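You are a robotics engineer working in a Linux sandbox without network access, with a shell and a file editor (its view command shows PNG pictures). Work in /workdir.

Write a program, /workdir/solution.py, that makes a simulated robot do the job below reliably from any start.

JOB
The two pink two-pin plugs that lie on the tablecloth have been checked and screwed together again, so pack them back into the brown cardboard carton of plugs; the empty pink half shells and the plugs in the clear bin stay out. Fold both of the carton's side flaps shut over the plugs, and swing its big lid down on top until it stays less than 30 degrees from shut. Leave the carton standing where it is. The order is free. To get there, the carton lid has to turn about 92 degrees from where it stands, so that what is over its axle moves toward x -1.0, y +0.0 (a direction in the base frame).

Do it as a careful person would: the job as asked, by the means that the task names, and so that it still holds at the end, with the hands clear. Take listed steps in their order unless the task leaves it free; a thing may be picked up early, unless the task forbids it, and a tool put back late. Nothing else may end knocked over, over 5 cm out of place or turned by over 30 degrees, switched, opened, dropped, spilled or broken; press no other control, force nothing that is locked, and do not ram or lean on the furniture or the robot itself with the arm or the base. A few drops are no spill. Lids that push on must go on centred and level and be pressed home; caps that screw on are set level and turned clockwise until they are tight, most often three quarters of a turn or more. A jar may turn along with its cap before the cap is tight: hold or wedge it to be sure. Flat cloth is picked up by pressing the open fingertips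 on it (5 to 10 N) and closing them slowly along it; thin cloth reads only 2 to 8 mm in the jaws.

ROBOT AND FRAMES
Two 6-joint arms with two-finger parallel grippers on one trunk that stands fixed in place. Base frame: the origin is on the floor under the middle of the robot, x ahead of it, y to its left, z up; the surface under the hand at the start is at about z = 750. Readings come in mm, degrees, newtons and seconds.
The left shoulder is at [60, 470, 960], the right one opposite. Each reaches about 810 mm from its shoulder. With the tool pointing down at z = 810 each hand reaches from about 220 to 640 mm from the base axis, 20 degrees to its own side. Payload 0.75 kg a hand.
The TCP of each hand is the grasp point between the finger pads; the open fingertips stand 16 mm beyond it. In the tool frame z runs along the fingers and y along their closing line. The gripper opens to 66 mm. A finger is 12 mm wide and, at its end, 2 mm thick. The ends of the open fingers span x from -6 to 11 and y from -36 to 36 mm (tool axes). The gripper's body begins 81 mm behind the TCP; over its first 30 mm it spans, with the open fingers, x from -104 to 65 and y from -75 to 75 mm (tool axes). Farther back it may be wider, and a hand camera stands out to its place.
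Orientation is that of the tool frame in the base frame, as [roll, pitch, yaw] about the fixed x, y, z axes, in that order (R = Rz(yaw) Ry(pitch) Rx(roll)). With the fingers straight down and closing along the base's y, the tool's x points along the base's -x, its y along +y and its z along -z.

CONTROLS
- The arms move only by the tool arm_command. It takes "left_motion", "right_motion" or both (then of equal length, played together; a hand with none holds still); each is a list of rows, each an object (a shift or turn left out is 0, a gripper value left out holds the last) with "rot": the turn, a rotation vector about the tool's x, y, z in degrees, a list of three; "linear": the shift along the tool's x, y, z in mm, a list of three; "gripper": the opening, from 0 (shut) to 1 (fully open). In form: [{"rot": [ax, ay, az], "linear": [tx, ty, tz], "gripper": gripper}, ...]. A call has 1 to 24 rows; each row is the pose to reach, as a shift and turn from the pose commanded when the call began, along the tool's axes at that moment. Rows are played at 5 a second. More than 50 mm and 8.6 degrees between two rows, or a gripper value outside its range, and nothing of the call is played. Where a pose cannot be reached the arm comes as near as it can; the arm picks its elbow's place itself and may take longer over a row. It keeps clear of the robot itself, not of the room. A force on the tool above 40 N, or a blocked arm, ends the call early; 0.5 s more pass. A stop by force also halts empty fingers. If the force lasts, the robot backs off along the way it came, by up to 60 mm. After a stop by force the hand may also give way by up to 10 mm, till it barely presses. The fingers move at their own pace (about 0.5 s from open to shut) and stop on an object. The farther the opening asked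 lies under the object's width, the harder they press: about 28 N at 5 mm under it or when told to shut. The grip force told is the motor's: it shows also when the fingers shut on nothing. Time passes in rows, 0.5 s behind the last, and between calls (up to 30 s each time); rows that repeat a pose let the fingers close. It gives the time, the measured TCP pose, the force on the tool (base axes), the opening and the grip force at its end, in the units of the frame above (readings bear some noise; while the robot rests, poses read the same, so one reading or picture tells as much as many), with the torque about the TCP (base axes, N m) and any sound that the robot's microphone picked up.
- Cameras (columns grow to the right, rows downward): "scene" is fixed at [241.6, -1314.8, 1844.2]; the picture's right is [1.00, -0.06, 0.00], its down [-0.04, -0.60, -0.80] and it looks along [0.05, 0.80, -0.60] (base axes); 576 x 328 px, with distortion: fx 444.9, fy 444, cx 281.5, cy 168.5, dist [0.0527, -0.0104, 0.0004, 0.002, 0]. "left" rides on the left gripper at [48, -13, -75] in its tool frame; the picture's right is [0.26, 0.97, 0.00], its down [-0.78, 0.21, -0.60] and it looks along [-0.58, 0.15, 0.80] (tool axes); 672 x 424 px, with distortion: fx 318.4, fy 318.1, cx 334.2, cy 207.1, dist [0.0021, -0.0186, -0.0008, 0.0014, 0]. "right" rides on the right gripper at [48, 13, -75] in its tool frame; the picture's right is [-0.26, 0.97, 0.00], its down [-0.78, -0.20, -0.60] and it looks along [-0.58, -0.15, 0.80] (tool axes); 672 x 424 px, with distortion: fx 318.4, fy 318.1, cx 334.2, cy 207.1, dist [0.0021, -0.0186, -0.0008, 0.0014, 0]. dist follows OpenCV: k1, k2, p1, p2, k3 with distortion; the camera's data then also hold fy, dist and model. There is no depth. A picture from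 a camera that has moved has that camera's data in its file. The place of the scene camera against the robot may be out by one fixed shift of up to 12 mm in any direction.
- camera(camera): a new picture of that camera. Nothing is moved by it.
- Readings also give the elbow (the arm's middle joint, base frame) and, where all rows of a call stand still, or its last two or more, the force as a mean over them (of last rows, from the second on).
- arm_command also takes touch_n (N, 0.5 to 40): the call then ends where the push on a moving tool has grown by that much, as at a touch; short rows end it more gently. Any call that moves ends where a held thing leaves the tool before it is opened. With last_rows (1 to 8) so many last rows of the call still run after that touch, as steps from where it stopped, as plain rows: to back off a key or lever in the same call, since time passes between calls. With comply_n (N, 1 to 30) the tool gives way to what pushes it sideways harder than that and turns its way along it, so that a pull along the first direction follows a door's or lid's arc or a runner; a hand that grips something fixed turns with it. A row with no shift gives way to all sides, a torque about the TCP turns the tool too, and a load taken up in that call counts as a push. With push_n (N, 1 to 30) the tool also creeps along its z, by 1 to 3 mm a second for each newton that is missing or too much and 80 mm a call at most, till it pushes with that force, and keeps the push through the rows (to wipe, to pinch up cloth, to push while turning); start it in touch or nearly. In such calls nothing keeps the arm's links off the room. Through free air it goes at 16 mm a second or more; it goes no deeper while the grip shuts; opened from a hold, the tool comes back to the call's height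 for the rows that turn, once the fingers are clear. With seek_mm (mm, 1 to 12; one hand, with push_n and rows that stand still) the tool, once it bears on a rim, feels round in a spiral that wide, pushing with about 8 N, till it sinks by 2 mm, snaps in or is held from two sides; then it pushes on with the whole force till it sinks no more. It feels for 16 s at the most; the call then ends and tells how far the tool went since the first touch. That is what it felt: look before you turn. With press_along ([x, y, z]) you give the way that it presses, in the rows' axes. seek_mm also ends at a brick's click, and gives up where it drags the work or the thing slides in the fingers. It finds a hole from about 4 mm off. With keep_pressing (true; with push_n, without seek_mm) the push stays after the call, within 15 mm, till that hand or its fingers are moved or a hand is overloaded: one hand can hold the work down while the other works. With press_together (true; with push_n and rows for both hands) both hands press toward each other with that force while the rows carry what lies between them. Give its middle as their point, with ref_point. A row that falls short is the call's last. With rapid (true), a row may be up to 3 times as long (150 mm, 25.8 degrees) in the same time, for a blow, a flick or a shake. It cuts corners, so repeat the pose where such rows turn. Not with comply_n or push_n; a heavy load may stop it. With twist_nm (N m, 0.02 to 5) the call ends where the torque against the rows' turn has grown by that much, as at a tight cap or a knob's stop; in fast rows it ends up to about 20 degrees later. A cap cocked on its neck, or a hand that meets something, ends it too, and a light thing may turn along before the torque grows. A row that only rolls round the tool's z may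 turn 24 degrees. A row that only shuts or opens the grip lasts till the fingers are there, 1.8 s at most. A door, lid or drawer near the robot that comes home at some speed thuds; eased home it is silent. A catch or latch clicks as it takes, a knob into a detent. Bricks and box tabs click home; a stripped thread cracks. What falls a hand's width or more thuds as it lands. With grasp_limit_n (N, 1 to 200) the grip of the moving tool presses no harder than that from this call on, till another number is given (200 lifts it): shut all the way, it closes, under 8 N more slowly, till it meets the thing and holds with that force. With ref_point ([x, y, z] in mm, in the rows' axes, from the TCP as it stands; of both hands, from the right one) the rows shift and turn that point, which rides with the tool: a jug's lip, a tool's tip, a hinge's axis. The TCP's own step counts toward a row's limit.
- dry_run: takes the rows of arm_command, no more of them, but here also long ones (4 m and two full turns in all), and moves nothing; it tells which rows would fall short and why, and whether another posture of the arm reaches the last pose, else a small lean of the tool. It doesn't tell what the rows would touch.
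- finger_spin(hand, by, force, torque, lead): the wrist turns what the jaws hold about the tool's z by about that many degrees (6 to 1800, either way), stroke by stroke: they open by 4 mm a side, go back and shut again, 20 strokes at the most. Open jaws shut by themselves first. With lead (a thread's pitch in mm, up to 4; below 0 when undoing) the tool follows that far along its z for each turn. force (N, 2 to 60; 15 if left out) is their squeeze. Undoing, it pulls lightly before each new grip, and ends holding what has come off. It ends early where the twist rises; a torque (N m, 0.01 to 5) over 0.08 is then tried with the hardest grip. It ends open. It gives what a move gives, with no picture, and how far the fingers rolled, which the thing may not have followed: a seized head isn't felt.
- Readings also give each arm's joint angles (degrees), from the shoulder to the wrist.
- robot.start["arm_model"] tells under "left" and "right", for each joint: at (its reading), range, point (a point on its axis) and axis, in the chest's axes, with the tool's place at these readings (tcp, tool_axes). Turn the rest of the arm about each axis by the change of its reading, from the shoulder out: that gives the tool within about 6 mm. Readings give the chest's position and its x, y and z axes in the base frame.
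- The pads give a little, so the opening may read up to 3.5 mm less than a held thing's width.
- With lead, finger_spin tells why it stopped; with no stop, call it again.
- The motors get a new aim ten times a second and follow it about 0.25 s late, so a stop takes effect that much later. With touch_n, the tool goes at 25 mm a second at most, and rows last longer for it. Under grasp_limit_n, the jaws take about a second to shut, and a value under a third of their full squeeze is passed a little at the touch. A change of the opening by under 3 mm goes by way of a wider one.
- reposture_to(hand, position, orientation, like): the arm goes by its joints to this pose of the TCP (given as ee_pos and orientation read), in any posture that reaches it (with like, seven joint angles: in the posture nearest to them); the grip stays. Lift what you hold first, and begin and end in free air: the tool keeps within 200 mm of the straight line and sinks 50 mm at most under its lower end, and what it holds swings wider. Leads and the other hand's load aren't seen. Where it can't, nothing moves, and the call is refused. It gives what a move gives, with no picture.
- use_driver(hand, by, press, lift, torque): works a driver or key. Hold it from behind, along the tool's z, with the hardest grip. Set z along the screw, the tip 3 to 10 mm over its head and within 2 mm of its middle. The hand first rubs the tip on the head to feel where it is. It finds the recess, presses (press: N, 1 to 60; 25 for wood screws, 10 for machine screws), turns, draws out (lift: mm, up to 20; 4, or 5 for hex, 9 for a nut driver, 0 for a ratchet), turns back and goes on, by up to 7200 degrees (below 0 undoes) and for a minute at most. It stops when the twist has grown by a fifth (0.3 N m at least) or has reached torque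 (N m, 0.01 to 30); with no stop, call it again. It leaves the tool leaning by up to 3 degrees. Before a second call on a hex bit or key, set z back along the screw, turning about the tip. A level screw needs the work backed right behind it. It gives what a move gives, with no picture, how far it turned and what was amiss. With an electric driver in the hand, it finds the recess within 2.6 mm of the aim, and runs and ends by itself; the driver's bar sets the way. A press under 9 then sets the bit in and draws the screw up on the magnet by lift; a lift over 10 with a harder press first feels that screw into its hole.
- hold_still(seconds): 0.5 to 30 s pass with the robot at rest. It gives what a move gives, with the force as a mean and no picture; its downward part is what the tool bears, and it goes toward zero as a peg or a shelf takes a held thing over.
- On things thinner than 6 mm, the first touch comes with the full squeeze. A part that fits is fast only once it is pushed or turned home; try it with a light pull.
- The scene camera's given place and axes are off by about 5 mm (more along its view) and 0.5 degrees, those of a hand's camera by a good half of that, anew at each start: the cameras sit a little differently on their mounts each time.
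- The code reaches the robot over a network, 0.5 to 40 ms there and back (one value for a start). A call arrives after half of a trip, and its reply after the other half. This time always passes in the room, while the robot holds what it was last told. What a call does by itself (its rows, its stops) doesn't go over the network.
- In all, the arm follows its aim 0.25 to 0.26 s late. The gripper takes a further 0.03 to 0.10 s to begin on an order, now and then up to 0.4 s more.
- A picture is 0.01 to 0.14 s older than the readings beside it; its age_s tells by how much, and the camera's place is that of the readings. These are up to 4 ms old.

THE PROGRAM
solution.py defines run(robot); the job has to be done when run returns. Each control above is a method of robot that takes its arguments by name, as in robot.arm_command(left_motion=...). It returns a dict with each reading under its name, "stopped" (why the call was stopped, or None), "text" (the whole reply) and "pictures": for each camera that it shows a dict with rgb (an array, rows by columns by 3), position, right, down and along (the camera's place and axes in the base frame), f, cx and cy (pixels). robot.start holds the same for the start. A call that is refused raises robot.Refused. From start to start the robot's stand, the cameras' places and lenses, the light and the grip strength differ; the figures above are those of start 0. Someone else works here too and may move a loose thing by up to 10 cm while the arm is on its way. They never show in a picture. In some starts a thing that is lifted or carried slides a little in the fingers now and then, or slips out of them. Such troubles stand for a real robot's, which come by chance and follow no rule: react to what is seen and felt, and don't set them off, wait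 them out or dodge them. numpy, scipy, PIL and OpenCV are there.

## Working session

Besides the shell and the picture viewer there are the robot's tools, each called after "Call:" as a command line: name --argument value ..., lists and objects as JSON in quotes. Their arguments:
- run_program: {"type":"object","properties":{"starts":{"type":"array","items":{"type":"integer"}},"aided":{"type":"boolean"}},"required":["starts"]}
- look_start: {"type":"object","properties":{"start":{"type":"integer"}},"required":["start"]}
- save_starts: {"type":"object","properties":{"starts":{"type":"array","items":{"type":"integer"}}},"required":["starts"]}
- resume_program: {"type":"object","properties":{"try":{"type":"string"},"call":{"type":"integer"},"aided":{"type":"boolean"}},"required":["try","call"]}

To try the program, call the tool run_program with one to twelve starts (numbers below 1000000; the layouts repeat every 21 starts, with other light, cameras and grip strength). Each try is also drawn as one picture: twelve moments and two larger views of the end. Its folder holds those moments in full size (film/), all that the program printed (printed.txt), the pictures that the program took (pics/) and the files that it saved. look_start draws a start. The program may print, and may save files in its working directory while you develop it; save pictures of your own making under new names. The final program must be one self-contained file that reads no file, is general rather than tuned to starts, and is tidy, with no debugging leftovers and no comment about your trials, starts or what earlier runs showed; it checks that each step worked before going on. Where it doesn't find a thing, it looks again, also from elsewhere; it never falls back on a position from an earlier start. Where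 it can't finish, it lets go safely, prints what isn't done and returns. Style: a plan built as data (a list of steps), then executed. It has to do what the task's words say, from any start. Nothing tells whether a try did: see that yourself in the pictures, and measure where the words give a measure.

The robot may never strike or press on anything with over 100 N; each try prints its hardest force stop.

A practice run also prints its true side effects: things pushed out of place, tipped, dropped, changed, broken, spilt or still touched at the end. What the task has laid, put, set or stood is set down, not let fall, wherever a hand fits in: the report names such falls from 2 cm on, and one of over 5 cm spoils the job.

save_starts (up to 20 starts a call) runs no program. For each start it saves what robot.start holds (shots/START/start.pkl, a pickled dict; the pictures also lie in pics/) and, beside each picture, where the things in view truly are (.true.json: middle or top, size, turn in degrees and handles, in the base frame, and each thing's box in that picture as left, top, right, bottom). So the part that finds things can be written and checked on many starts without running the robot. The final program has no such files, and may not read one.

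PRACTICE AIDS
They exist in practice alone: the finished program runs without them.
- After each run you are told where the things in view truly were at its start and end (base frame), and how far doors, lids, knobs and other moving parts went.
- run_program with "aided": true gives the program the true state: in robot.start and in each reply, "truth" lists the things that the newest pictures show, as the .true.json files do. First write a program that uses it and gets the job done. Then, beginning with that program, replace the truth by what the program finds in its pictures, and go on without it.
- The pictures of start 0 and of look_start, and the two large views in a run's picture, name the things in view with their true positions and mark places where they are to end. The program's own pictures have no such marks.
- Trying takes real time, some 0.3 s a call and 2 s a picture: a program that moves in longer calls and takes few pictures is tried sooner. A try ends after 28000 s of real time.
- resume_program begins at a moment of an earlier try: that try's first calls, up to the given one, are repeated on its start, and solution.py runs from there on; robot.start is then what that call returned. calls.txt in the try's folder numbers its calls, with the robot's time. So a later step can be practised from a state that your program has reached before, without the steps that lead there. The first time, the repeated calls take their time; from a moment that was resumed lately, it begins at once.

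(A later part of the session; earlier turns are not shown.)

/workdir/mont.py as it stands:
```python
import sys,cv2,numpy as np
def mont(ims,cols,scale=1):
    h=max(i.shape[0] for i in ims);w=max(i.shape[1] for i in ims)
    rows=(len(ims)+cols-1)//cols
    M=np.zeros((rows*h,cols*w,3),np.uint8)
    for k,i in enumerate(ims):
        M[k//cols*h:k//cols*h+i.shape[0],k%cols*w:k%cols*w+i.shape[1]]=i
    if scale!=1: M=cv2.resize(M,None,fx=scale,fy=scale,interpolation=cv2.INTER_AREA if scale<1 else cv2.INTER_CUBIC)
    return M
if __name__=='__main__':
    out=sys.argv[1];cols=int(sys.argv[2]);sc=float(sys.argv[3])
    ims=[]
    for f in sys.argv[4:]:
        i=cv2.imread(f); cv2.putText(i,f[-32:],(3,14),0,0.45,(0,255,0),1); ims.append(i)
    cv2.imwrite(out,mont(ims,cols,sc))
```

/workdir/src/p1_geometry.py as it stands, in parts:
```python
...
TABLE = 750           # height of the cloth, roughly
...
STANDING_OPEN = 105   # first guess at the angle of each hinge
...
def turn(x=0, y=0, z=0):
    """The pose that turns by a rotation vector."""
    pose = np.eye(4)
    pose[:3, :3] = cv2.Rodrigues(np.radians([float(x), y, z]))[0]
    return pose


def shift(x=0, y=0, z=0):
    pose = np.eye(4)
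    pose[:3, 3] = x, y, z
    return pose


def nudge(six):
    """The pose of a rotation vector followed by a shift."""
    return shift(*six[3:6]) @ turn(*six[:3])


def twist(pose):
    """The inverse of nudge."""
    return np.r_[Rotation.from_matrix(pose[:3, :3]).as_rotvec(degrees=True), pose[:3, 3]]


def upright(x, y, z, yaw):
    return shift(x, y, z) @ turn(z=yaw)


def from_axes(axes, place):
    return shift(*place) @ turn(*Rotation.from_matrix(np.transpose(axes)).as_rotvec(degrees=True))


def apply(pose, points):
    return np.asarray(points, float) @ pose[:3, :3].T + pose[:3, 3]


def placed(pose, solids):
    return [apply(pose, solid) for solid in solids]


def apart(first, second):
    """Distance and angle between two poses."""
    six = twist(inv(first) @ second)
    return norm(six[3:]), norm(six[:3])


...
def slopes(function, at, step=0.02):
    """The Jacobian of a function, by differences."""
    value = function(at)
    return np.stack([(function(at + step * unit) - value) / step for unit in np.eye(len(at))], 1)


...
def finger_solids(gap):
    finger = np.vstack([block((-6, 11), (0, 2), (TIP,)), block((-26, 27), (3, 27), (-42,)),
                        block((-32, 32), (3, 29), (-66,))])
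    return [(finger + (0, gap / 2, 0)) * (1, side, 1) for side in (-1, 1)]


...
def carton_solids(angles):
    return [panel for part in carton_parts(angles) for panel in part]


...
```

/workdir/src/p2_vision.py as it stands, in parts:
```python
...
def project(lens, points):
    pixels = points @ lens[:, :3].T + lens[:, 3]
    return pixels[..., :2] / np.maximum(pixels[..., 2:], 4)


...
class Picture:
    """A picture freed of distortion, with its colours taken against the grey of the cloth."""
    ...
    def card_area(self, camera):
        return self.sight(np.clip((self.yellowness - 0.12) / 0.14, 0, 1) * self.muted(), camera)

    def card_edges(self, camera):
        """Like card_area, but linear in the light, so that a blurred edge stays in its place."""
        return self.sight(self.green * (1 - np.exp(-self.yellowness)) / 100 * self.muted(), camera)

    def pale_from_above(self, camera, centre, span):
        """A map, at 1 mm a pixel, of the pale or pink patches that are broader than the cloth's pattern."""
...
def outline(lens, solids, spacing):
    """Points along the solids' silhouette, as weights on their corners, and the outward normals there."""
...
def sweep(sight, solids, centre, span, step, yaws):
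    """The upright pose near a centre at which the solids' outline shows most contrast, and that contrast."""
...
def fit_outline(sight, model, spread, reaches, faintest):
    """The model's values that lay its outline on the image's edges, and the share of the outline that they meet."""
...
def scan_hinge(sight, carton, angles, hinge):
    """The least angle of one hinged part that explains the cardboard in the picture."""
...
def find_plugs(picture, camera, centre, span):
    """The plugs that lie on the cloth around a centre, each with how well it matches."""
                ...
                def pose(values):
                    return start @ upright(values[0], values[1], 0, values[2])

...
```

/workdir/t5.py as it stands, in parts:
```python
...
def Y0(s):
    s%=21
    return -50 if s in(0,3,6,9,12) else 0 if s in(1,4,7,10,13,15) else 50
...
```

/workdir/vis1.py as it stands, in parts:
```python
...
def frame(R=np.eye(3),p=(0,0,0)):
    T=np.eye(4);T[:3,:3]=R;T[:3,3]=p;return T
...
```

```bash
cd /workdir && cat > src/p3_arm.py <<'E'
# ---------------------------------------------------------------- the arms

DEAD_BAND = np.array([0.2, 0.85, 0.47, 0.15, 0.2, 0.2])   # how far friction leaves each joint behind its aim
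SAG = np.array([0, -0.2, 0.08, 0, 0, 0])                  # and where the middle of that band lies


class Arm:
    """One arm. Its joints here: azimuth, shoulder lift, elbow bend, forearm roll, wrist bend, hand roll."""

    def __init__(self, start, name):
        self.name = name
        self.side = 1 if name == "left" else -1
        model, chest = start["arm_model"][name], from_axes(start["chest axes"], start["chest position"])
        self.used = [i for i, axis in enumerate(model["axis"]) if norm(axis) > 0.5]
        _, self.shoulder, elbow, _, wrist, _ = apply(chest, model["point"])[self.used]
        tool = chest @ from_axes(model["tool_axes"], model["tcp"])
        self.links = norm(elbow - self.shoulder), norm(wrist - elbow), norm(tool[:3, 3] - wrist)
        joints = self.inverse(tool)
        axes = slopes(lambda trial: twist(self.forward(trial) @ inv(self.forward(joints)))[:3], joints)
        self.signs = np.sign((axes.T * (np.array(model["axis"])[self.used] @ chest[:3, :3].T)).sum(1))
        self.zeros = joints - self.signs * np.array(model["at"])[self.used]
        ends = self.zeros + self.signs * np.array(model["range"])[self.used].T
        self.lowest = np.maximum(ends.min(0) + 4, (-180, -180, 12, -120, 15, -180))
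        self.highest = np.minimum(ends.max(0) - 4, (180, 180, 140, 120, 180, 180))
        self.read(start)
        self.aim = self.joints
        data = start["pictures"][name]
        self.mount = inv(self.forward(self.joints)) @ from_axes([data["right"], data["down"], data["along"]],
                                                                data["position"])
        self.held = None

    def read(self, reply):
        self.joints = self.zeros + self.signs * np.array(reply[self.name + "_joint angles"])[self.used]
        self.gap = reply[self.name + "_finger_gap"]

    def forward(self, joints):
        azimuth, lift, bend, roll, wrist, spin = joints
        upper, fore, hand = self.links
        return (upright(*self.shoulder, azimuth) @ turn(y=-lift) @ shift(upper) @ turn(y=bend) @ shift(fore)
                @ turn(x=roll) @ turn(y=wrist) @ turn(x=spin) @ shift(hand) @ turn(y=90))

    def inverse(self, tool):
        """The joints for a tool pose; the elbow is straight where the pose is too far."""
        upper, fore, hand = self.links
        x, y, z = apply(tool, (0, 0, -hand)) - self.shoulder
        bend = np.arccos(np.clip((x * x + y * y + z * z - upper ** 2 - fore ** 2) / (2 * upper * fore), -1, 1))
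        lift = np.arctan2(z, np.hypot(x, y)) + np.arctan2(fore * np.sin(bend), upper + fore * np.cos(bend))
        azimuth, lift, bend = np.degrees([np.arctan2(y, x), lift, bend])
        rest = turn(y=lift - bend) @ turn(z=-azimuth) @ tool @ turn(y=-90)
        wrist = np.arctan2(rest[1, 0], -rest[2, 0]), np.arccos(rest[0, 0]), np.arctan2(rest[0, 1], rest[0, 2])
        return np.r_[azimuth, lift, bend, np.degrees(wrist)]

    def allows(self, joints):
        return bool(np.all((joints >= self.lowest) & (joints <= self.highest)))

    def aims_along(self, path):
        """Aims that lead the joints along a path in spite of their friction."""
        aims, before, lead = [], self.joints, np.clip(self.aim - self.joints + SAG, -DEAD_BAND, DEAD_BAND)
        for joints in path:
            lead = np.where(abs(joints - before) > 0.02, np.sign(joints - before) * DEAD_BAND, lead)
            aims.append(joints + lead - SAG)
            before = joints
        return aims

    def between(self, start, end, step):
        """Joint places from start (left out) to end, the tool going at most one step or 6 degrees at a time."""
        marks = [self.forward(joints) for joints in np.linspace(start, end, 5)]
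        distance, angle = np.max([apart(*pair) for pair in zip(marks, marks[1:])], 0) * 4
        return list(np.linspace(start, end, int(max(distance / step, angle / 6)) + 2)[1:])


# ---------------------------------------------------------------- what is believed about carton and cameras

class Belief:
    """A Kalman filter over the carton's pose, each camera's misplacement and each arm's joint offsets."""
    CARTON = slice(0, 4)
    MOUNT = {"scene": slice(4, 10), "left": slice(10, 16), "right": slice(16, 22)}
    OFFSETS = {"left": slice(22, 28), "right": slice(28, 34)}
    WOBBLE = np.diag([0.4] * 3 + [1.5] * 3) ** 2
    PUSHED = np.diag([100, 100, 0, 20] + [0] * 30) ** 2

    def __init__(self, arms, middle):
        self.arms = arms
        self.state = np.r_[middle[:2], TABLE, np.zeros(31)]
        self.covariance = np.diag([300, 300, 3, 20] + [0.6] * 3 + [9] * 3 + ([0.3] * 3 + [2.5] * 3) * 2
                                  + [1, 0.7, 0.7, 2.5, 2, 3.5] * 2) ** 2
        self.angles = np.full(3, float(STANDING_OPEN))

    @property
    def carton(self):
        return upright(*self.state[self.CARTON])

    def offsets(self, arm):
        return self.state[self.OFFSETS[arm.name]]

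    def camera(self, name, reading, state=None):
        """Where a camera truly is, given its reading."""
        state = self.state if state is None else state
        if name in self.arms:
            arm = self.arms[name]
            reading = arm.forward(arm.joints + state[self.OFFSETS[name]]) @ inv(arm.forward(arm.joints)) @ reading
        return reading @ nudge(state[self.MOUNT[name]])

    def weigh(self, name, reading, seen, noise, covariance):
        """State, covariance and surprise after a camera has seen the carton at a pose in its own frame."""
        def miss(trial):
            return twist(inv(self.camera(name, reading, trial)) @ upright(*trial[self.CARTON]) @ inv(seen))

        state = self.state
        for _ in range(4):
            jacobian = slopes(miss, state)
            error = jacobian @ (state - self.state) - miss(state)
            sharpness = inv(jacobian @ covariance @ jacobian.T + noise + self.WOBBLE)
            gain = covariance @ jacobian.T @ sharpness
            state = self.state + gain @ error
        return state, covariance - gain @ jacobian @ covariance, error @ sharpness @ error

    def see(self, name, picture, span, worked=None, learn=True):
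        """Look for the carton in a picture. Returns "still", "moved", or None if it is not made out."""
        camera = self.camera(name, picture.reading)
        area, angles = picture.card_area(camera), self.angles.copy()
        *place, yaw = self.state[self.CARTON]
        if worked is not None:
            angles[worked] = scan_hinge(area, self.carton, angles, worked)
        _, rough = sweep(area, carton_solids(angles), np.array(place), span, 10, yaw + np.arange(-30, 31, 7.5))

        def in_view(values):
            return nudge(values) @ inv(camera) @ rough

        spread = np.array([6, 6, 6, 30, 30, 30] + [6 if hinge == worked else 2.5 for hinge in range(3)])
        fit = fit_outline(picture.card_edges(camera),
                          lambda values: placed(camera @ in_view(values), carton_solids(angles + values[6:])),
                          spread, (12, 9, 7, 5, 4, 3, 3) if name in self.arms else (5, 4, 3, 3), 0.03)
        self.last = fit, camera @ in_view(fit.values), angles + fit.values[6:]
        if fit.share < 0.65 or fit.count < 60:
            return None
        noise = inv(fit.information / 4 + np.diag(spread ** -2.0))[:6, :6]
        still, moved = [self.weigh(name, picture.reading, in_view(fit.values), noise, self.covariance + extra)
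                        for extra in (0, self.PUSHED)]
        self.surprise = still[2], moved[2]
        if moved[2] > 25:
            return None
        has_moved = still[2] - moved[2] > 14
        if learn or has_moved:
            self.state, self.covariance, _ = moved if has_moved else still
            self.angles = angles + fit.values[6:]
        return "moved" if has_moved else "still"


E
cat > dbg.py <<'E'
def draw_outline(im,lens,solids,col=(0,255,0)):
    W,N=outline(lens,solids,4)
    if len(W):
        for q in project(lens,W@np.vstack(solids)):
            if abs(q).max()<3000: cv2.circle(im,tuple(np.round(q*16).astype(int)),12,col,-1,cv2.LINE_AA,4)
    return im
def gray(s): return cv2.cvtColor(np.uint8(np.clip(np.where(np.isnan(s.image),.25,s.image),0,1)*255),cv2.COLOR_GRAY2BGR)
E
cat > t6.py <<'E'
import pickle,time,sys,json
from mont import mont
exec(open('src/p1_geometry.py').read()+open('src/p2_vision.py').read()+open('src/p3_arm.py').read()+open('dbg.py').read())
from t5 import Y0,tool_reading
np.set_printoptions(precision=1,suppress=True,linewidth=200)
ims=[]
for s in(3,4,14):
    log=pickle.load(open(f'runs/006_start{s}/log.pkl','rb'));st=log[0][2]
    arms={h:Arm(st,h) for h in('left','right')};B=Belief(arms,(400,0))
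    if s==3: print(arms['left'].lowest,arms['left'].highest,arms['right'].signs,arms['right'].links,arms['left'].mount[:3,3])
    for i,(tag,c,r) in enumerate(log):
        for a in arms.values(): a.read(r)
        if tag[0]=='h': continue
        t=time.time()
        p=Picture(r['pictures'][c],[] if c=='scene' else placed(inv(arms[c].mount),finger_solids(66)))
        if tag[0]!='p':
            res=B.see(c,p,400 if i==0 else 120)
            if '-v' in sys.argv: print(s,i,tag,c,res,f'q{B.last[0].share:.2f} n{B.last[0].count}',np.array(B.surprise),B.state[:4]-(454,Y0(s),750,0),B.angles,B.offsets(arms[c]) if c!='scene' else '',f'{time.time()-t:.1f}')
        if c!='scene':
            cam=B.camera(c,p.reading);ctr=np.array([450,Y0(s)-200,B.state[2]])
            F=find_plugs(p,cam,ctr,300 if tag[0]!='p' else 150)
            print(s,i,tag,c[0],[(round(q,2),pl.lie.width,tuple(np.round(apply(inv(B.carton),pl.pose[:3,3])[:2]+(454,222)).astype(int).tolist()),round(twist(pl.pose)[2])) for q,pl in F],f'{time.time()-t:.1f}')
            if i in(2,4,15):
                sg=p.pale_from_above(cam,ctr+(0,0,16),240);im=gray(sg)
                for q,pl in F: draw_outline(im,sg.lens,placed(pl.pose,pl.lie.solids),(0,0,255))
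                ims.append(im)
cv2.imwrite('v/a.png',mont(ims,3))
E
python3 t6.py -v
```

```text
[-171.    12.8   12.  -120.    15.  -171. ] [171.  178.8 140.  120.  122.  171. ] [ 1. -1.  1.  1.  1.  1.] (np.float64(305.8860899092994), np.float64(299.9771991335341), np.float64(199.70741097916203)) [ 48.  -13.8 -73.7]
3 0 start scene still q0.88 n107 [0.5 0.5] [-7.   4.6 -0.3 -0.1] [105.  105.1 106.4]  0.3
3 1 start left still q0.98 n205 [3.3 3.2] [-1.5  3.9 -0.4 -0.3] [105.3 106.5 108. ] [-0.1 -0.   0.1  4.   0.7  0.1] 0.2
3 1 start l [(np.float64(0.62), 28, (449, -2), 94), (np.float64(0.88), 16, (450, 279), -85), (np.float64(0.81), 16, (507, 318), -180)] 0.5
3 2 start right still q0.84 n160 [19.   9.3] [-9.5 -9.9 -1.8 -0.9] [104.3 107.2 108.1] [ 1.2 -0.2 -0.2  1.6  1.1 -2.1] 0.1
3 2 start r [(np.float64(0.71), 28, (451, 7), 88), (np.float64(0.68), 28, (353, 7), 87), (np.float64(0.44), 16, (732, 94), -126)] 0.5
3 3 c0 right still q0.97 n272 [8.1 3. ] [-8.8 -6.4 -2.1 -0.7] [104.1 106.2 106.2] [ 0.6  0.2 -0.2  1.8  1.3 -2.7] 0.1
3 3 c0 r [(np.float64(0.85), 28, (348, 1), 87), (0, 28, (732, 76), 159)] 0.4
3 4 c1 right still q0.96 n305 [6.5 1.7] [-6.6 -2.7 -2.1 -0.6] [104.1 104.7 106.6] [ 0.3  0.2 -0.1  2.   0.9 -3.2] 0.2
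3 4 c1 r [] 0.2
3 5 c2 right still q0.88 n229 [1.7 0.5] [-6.  -2.  -2.6 -0.6] [103.4 104.2 107.5] [ 0.3  0.1  0.1  2.1  0.6 -3.4] 0.2
3 5 c2 r [(np.float64(0.75), 28, (350, -1), 86)] 0.3
3 6 c3 right still q0.98 n251 [2.1 0.6] [-6.6 -1.6 -2.7 -0.7] [100.7 107.4 106.1] [ 0.2  0.1  0.   2.   0.7 -3.4] 0.2
3 6 c3 r [(np.float64(0.79), 28, (451, 3), 87)] 0.3
3 7 c4 right still q0.93 n286 [2.9 0.4] [-6.2 -0.7 -2.9 -0.7] [100.  108.3 105.3] [ 0.2  0.1  0.   1.9  0.6 -3.5] 0.2
3 7 c4 r [] 0.2
3 8 c5 right still q0.88 n200 [1.8 0.9] [-6.6 -0.7 -2.9 -0.7] [100.6 107.7 107.2] [ 0.1  0.   0.   1.8  0.7 -3.5] 0.2
3 8 c5 r [(np.float64(0.47), 16, (387, 277), -100)] 0.3
3 9 c7 right still q0.87 n214 [2.1 0. ] [-6.1  0.1 -3.2 -0.7] [100.6 105.3 107.9] [ 0.  -0.1  0.   1.8  0.5 -3.7] 0.2
3 9 c7 r [(np.float64(0.58), 16, (378, 314), 93)] 0.3
3 10 c8 right still q0.90 n270 [5.5 2.5] [-6.5  0.4 -2.9 -0.7] [100.6 104.5 107.4] [-0.1 -0.2  0.   1.8  0.4 -3.8] 0.2
3 10 c8 r [(np.float64(0.72), 16, (373, 314), 95)] 0.3
3 11 c9 right still q0.88 n261 [4.8 2.7] [-5.1  1.2 -3.3 -0.4] [100.6 105.4 105. ] [-0.2 -0.3  0.2  1.9  0.  -4.3] 0.2
3 11 c9 r [] 0.2
3 12 c10 right still q0.92 n185 [5.2 3.7] [-4.5  1.9 -3.2 -0.3] [101.8 104.6 107.4] [-0.2 -0.4 -0.1  1.9  0.2 -4.3] 0.2
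3 12 c10 r [(np.float64(0.4), 16, (359, 271), 86)] 0.3
3 13 p450_0 r [(np.float64(0.58), 28, (452, 19), -95)] 0.1
3 14 p450_1 r [(np.float64(0.67), 28, (451, 16), -95), (0, 28, (351, 14), -108)] 0.3
3 15 p450_2 r [(np.float64(0.73), 28, (451, 7), 91), (0, 28, (352, 22), -95)] 0.3
3 16 p450_3 r [(np.float64(0.74), 28, (451, 8), 90)] 0.1
3 17 p350_0 r [(np.float64(0.82), 28, (450, 0), 88), (np.float64(0.58), 28, (352, 19), -95)] 0.3
3 18 p350_1 r [(np.float64(0.79), 28, (450, 0), 87), (np.float64(0.73), 28, (350, 6), 91)] 0.3
3 19 p350_2 r [(np.float64(0.78), 28, (449, 0), 88), (np.float64(0.68), 28, (351, 5), 91)] 0.3
3 20 p350_3 r [(0, 28, (451, 2), 84), (np.float64(0.76), 28, (350, 0), 89)] 0.3
3 21 c1 left still q0.98 n226 [10.6  9. ] [-1.4 -0.9 -2.9 -0.7] [103.1 105.7 106.5] [-0.7 -0.7  0.2  4.3  0.5 -0.2] 0.2
3 21 c1 l [(np.float64(0.61), 16, (453, 135), 92), (np.float64(0.59), 16, (453, 135), 93), (np.float64(0.44), 16, (453, 215), -95)] 0.5
3 22 c3 left still q0.86 n240 [7.8 4.8] [-2.2 -0.  -2.9 -0.5] [102.3 106.  106.7] [-1.3 -0.6  0.1  4.5  0.5 -1.2] 0.2
3 22 c3 l [(np.float64(0.55), 16, (681, -62), 34), (np.float64(0.51), 16, (382, 40), -169)] 0.5
3 23 c5 left still q0.93 n239 [2.4 2.1] [-1.5 -0.5 -2.9 -0.6] [104.  106.  106.5] [-1.3 -0.6 -0.   4.6  0.5 -1.1] 0.2
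3 23 c5 l [(np.float64(0.56), 16, (389, 63), 91)] 0.3
3 24 c6 left still q0.90 n270 [2.2 1.6] [-1.5 -0.3 -2.9 -0.7] [104.6 107.4 106.5] [-1.4 -0.6 -0.2  4.7  0.6 -1.1] 0.2
3 24 c6 l [(np.float64(0.6), 28, (382, 50), -93)] 0.3
4 0 start scene still q0.86 n137 [0.4 0.4] [-14.7 -16.8  -0.1  -0.6] [105.  105.1 107.8]  0.3
4 1 start left still q0.94 n176 [1.2 0.1] [-12.2  -9.6  -0.2  -0.7] [105.  106.1 106.8] [-0.3 -0.  -0.1 -0.5 -0.7 -1.1] 0.2
4 1 start l [(np.float64(0.94), 28, (342, 5), -2), (np.float64(0.74), 16, (449, 283), -92)] 0.4
4 2 start right still q0.99 n198 [3.2 1. ] [-8.  -9.4 -0.1 -0.4] [103.5 107.  108.5] [ 0.2  0.2 -0.1  1.6 -1.4  4.1] 0.2
4 2 start r [(np.float64(0.36), 28, (690, -60), -58), (np.float64(0.42), 28, (678, -36), 112), (np.float64(0.65), 28, (352, -1), 88), (np.float64(0.64), 28, (453, -1), 87), (np.float64(0.56), 28, (742, 78), 142), (np.float64(0.68), 16, (446, 296), 87)] 0.9
4 3 c0 right still q0.97 n268 [2.1 0.7] [-5.9 -6.8  0.2 -0.3] [101.1 105.4 106.9] [-0.   0.1 -0.1  1.7 -1.8  4.1] 0.2
4 3 c0 r [(np.float64(0.95), 28, (352, -3), 89)] 0.3
4 4 c1 right still q0.97 n311 [1.2 0.3] [-4.8 -5.3  0.2 -0.3] [101.1 104.9 107.1] [-0.1  0.1 -0.   1.8 -2.   4. ] 0.2
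4 4 c1 r [(np.float64(0.85), 28, (351, -3), 91)] 0.3
4 5 c2 right still q0.92 n252 [1.3 0.6] [-3.6 -4.5  0.1 -0.4] [101.2 103.6 107. ] [-0.   0.1  0.   1.7 -2.3  4.2] 0.2
4 5 c2 r [(np.float64(0.8), 28, (351, 0), 90)] 0.3
4 6 c3 right still q0.98 n261 [1.7 0.1] [-2.7 -4.3  0.1 -0.3] [101.7 106.6 106.4] [ 0.   0.1  0.1  1.8 -2.3  4.1] 0.2
4 6 c3 r [(np.float64(0.95), 28, (453, -4), 89)] 0.3
4 7 c4 right still q0.97 n289 [1.7 0.7] [-1.6 -3.6  0.2 -0.3] [102.2 107.  105.9] [ 0.   0.1  0.1  1.7 -2.3  4.1] 0.2
4 7 c4 r [(np.float64(0.82), 28, (452, -3), 89)] 0.3
4 8 c5 right still q0.91 n274 [17.4 15.2] [ 1.  -1.8  0.8 -0.2] [102.5 105.3 106.3] [-0.   0.1  0.1  1.8 -2.7  3.9] 0.2
4 8 c5 r [(np.float64(0.77), 28, (747, 88), -121)] 0.3
4 9 c7 right still q0.86 n245 [0.2 0. ] [ 1.  -2.   0.8 -0.2] [102.5 104.2 107.8] [ 0.   0.2  0.1  1.8 -2.6  4. ] 0.2
4 9 c7 r [(0, 28, (743, 89), -119)] 0.3
4 10 c8 right still q0.86 n237 [2.4 2.1] [ 1.  -1.7  1.  -0.2] [102.5 103.5 107.4] [-0.   0.2  0.2  1.9 -2.7  3.9] 0.2
4 10 c8 r [] 0.2
4 11 c9 right still q0.85 n279 [2.2 1.8] [ 2.  -1.5  0.9  0. ] [102.5 103.6 103.4] [-0.1  0.2  0.3  1.9 -2.9  3.6] 0.2
4 11 c9 r [] 0.2
4 12 p450_0 r [] 0.0
4 13 p450_1 r [(np.float64(0.94), 28, (453, 2), 94)] 0.1
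4 14 p450_2 r [(np.float64(0.89), 28, (453, 2), 93)] 0.1
4 15 p450_3 r [(np.float64(0.83), 28, (452, 2), 90)] 0.1
4 16 p350_0 r [(np.float64(0.9), 28, (451, 0), 89)] 0.2
4 17 p350_1 r [(np.float64(0.87), 28, (451, 0), 88), (np.float64(0.8), 28, (353, 1), 94)] 0.3
4 18 p350_2 r [(np.float64(0.78), 28, (451, 0), 90), (np.float64(0.89), 28, (353, 1), 94)] 0.3
4 19 p350_3 r [(np.float64(0.85), 28, (352, 1), 90), (0, 28, (453, 4), 83)] 0.3
4 20 c0 left still q0.98 n282 [0.7 0.2] [ 2.  -1.6  1.1  0.1] [101.8 105.4 105.6] [ 0.  -0.  -0.1  0.6 -0.8 -1.3] 0.2
4 20 c0 l [] 0.2
4 21 c1 left still q1.00 n268 [1.3 0.9] [ 1.1 -0.6  0.9  0.1] [103.4 106.4 105.9] [-0.1 -0.  -0.1  0.5 -0.6 -1.5] 0.2
4 21 c1 l [] 0.2
4 22 c2 left still q0.98 n269 [1.9 1.2] [ 0.7 -0.1  0.8  0.2] [103.6 106.3 105. ] [-0.3 -0.1 -0.1  0.7 -0.4 -1.7] 0.2
4 22 c2 l [] 0.3
4 23 c3 left still q0.92 n205 [3.9 3.6] [0.  0.7 0.7 0.2] [103.1 106.1 106.6] [-0.5 -0.1 -0.1  1.  -0.3 -2.1] 0.2
4 23 c3 l [(np.float64(0.54), 28, (699, -95), 32), (np.float64(0.76), 28, (352, -3), 89)] 0.5
4 24 c5 left still q0.93 n238 [1.4 0.7] [0.5 0.6 0.7 0.1] [104.4 106.1 106.3] [-0.6 -0.  -0.   1.2 -0.3 -2. ] 0.2
4 24 c5 l [(np.float64(0.37), 16, (380, 25), -130), (np.float64(0.46), 16, (682, 285), -116)] 0.5
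4 25 c6 left still q0.88 n275 [2.2 1.5] [0.3 0.9 0.6 0.1] [104.3 106.1 106.3] [-0.7 -0.  -0.1  1.3 -0.2 -2.2] 0.2
4 25 c6 l [(np.float64(0.33), 28, (382, 48), 95), (np.float64(0.35), 16, (705, 273), 85)] 0.5
14 0 start scene still q0.85 n137 [0.8 0.8] [-12.3  -8.4  -0.6  -0.5] [105.  104.9 106.7]  0.3
14 1 start left still q0.96 n185 [2.7 2.2] [-10.3  -7.   -1.1  -0.4] [105.  108.3 106.2] [-0.3  0.2 -0.2 -3.1 -0.1  2. ] 0.2
14 1 start l [(np.float64(0.62), 28, (353, 1), 84), (np.float64(0.5), 16, (450, 265), -94)] 0.5
14 2 start right still q0.88 n165 [4.5 3.1] [-9.  -2.8  0.1 -0.2] [104.  108.4 104.8] [-0.4 -0.3  0.3 -0.5 -0.7  3.1] 0.2
14 2 start r [(np.float64(0.4), 16, (176, -241), 93), (np.float64(0.84), 28, (354, 4), 89), (np.float64(0.77), 28, (452, 5), 89), (np.float64(0.36), 28, (737, 86), 147)] 0.7
14 3 c2 right still q0.93 n280 [4.7 1.1] [-5.4 -5.  -0.1 -0.5] [102.  108.4 105.9] [ 0.4 -0.2  0.2 -1.1 -0.3  4.7] 0.2
14 3 c2 r [(np.float64(0.71), 28, (351, 3), 89)] 0.3
14 4 c3 right still q0.99 n232 [2.  1.3] [-6.  -5.9 -0.4 -0.5] [101.4 106.1 106.7] [ 0.4 -0.2  0.2 -1.1  0.1  4.8] 0.2
14 4 c3 r [(np.float64(0.85), 28, (452, 2), 89)] 0.3
14 5 c5 right still q0.92 n233 [0.7 0.2] [-5.  -5.4 -0.4 -0.4] [102.1 105.6 107.5] [ 0.4 -0.2  0.2 -1.2  0.1  4.8] 0.2
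14 5 c5 r [(np.float64(0.73), 28, (748, 80), 147), (np.float64(0.41), 28, (399, 266), 179)] 0.4
14 6 c7 right still q0.87 n233 [0.4 0.3] [-4.8 -5.3 -0.6 -0.3] [102.1 105.1 107.7] [ 0.4 -0.2  0.3 -1.3  0.1  4.8] 0.2
14 6 c7 r [(np.float64(0.78), 16, (740, 93), -130), (np.float64(0.74), 16, (740, 93), -130)] 0.5
14 7 c8 right still q0.88 n286 [0.6 0.3] [-4.6 -4.9 -0.6 -0.3] [102.1 105.6 107.6] [ 0.4 -0.2  0.3 -1.3 -0.   4.7] 0.2
14 7 c8 r [] 0.2
14 8 c9 right still q0.84 n246 [1.  0.8] [-3.8 -4.4 -0.7 -0.2] [102.1 105.5 106.8] [ 0.3 -0.2  0.4 -1.3 -0.2  4.5] 0.2
14 8 c9 r [] 0.2
14 9 p450_0 r [(np.float64(0.95), 28, (451, 0), 91)] 0.1
14 10 p450_1 r [(np.float64(0.81), 28, (451, 1), 93)] 0.1
14 11 p450_2 r [(np.float64(0.68), 28, (450, 2), 90), (0, 28, (354, 3), 100)] 0.3
14 12 p450_3 r [(np.float64(0.79), 28, (450, 1), 90)] 0.2
14 13 p350_0 r [(np.float64(0.87), 28, (450, 1), 87), (np.float64(0.57), 28, (351, 15), -94)] 0.3
14 14 p350_1 r [(np.float64(0.74), 28, (450, 1), 87), (np.float64(0.58), 28, (351, 14), -94)] 0.3
14 15 p350_2 r [(np.float64(0.73), 28, (350, 1), 90), (np.float64(0.57), 28, (449, 3), 85)] 0.3
14 16 p350_3 r [(0, 28, (451, 4), 81), (np.float64(0.77), 28, (350, 1), 90)] 0.3
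14 17 c0 left still q0.95 n272 [2.3 1.6] [-4.  -5.  -0.7 -0.1] [101.8 104.8 105.8] [ 0.7  0.3 -0.2 -3.4 -0.1  2.9] 0.2
14 17 c0 l [(np.float64(0.76), 28, (351, 0), 93)] 0.3
14 18 c1 left still q0.99 n250 [2.1 1.4] [-4.4 -4.4 -1.  -0.1] [103.1 105.4 105.9] [ 0.8  0.4 -0.2 -3.7  0.3  3. ] 0.2
14 18 c1 l [(0, 28, (160, 6), 98), (np.float64(0.61), 28, (453, 0), 92)] 0.5
14 19 c2 left still q0.98 n306 [1.4 0.3] [-4.2 -4.5 -1.1 -0.1] [104.2 106.1 105.2] [ 0.7  0.4 -0.2 -3.5  0.4  2.9] 0.2
14 19 c2 l [] 0.2
14 20 c3 left still q0.90 n199 [1.5 1.2] [-4.2 -4.3 -1.2 -0.2] [103.  106.4 106.9] [ 0.6  0.4 -0.2 -3.5  0.6  2.8] 0.2
14 20 c3 l [(0, 28, (151, 263), 95)] 0.3
14 21 c5 left still q0.95 n229 [2.3 0.3] [-2.7 -5.1 -1.6 -0.4] [103.8 106.4 106.7] [ 0.8  0.3 -0.1 -3.4  0.4  3.1] 0.2
14 21 c5 l [(np.float64(0.39), 16, (379, 30), -130), (0, 28, (148, 254), 95)] 0.5
14 22 c6 left still q0.85 n244 [0.7 0.2] [-2.5 -5.2 -1.8 -0.4] [104.3 107.5 106.6] [ 0.8  0.3  0.  -3.4  0.3  3.1] 0.2
14 22 c6 l [(np.float64(0.42), 16, (372, 28), 6), (np.float64(0.68), 16, (373, 191), -1), (0, 28, (145, 216), 99)] 0.7
14 23 c7 left still q0.93 n190 [1.9 1.4] [-2.  -5.7 -1.7 -0.5] [101.5 107.8 107.1] [ 0.9  0.2 -0.1 -3.5  0.4  3.2] 0.2
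14 23 c7 l [(np.float64(0.54), 28, (748, 90), -133)] 0.4
```

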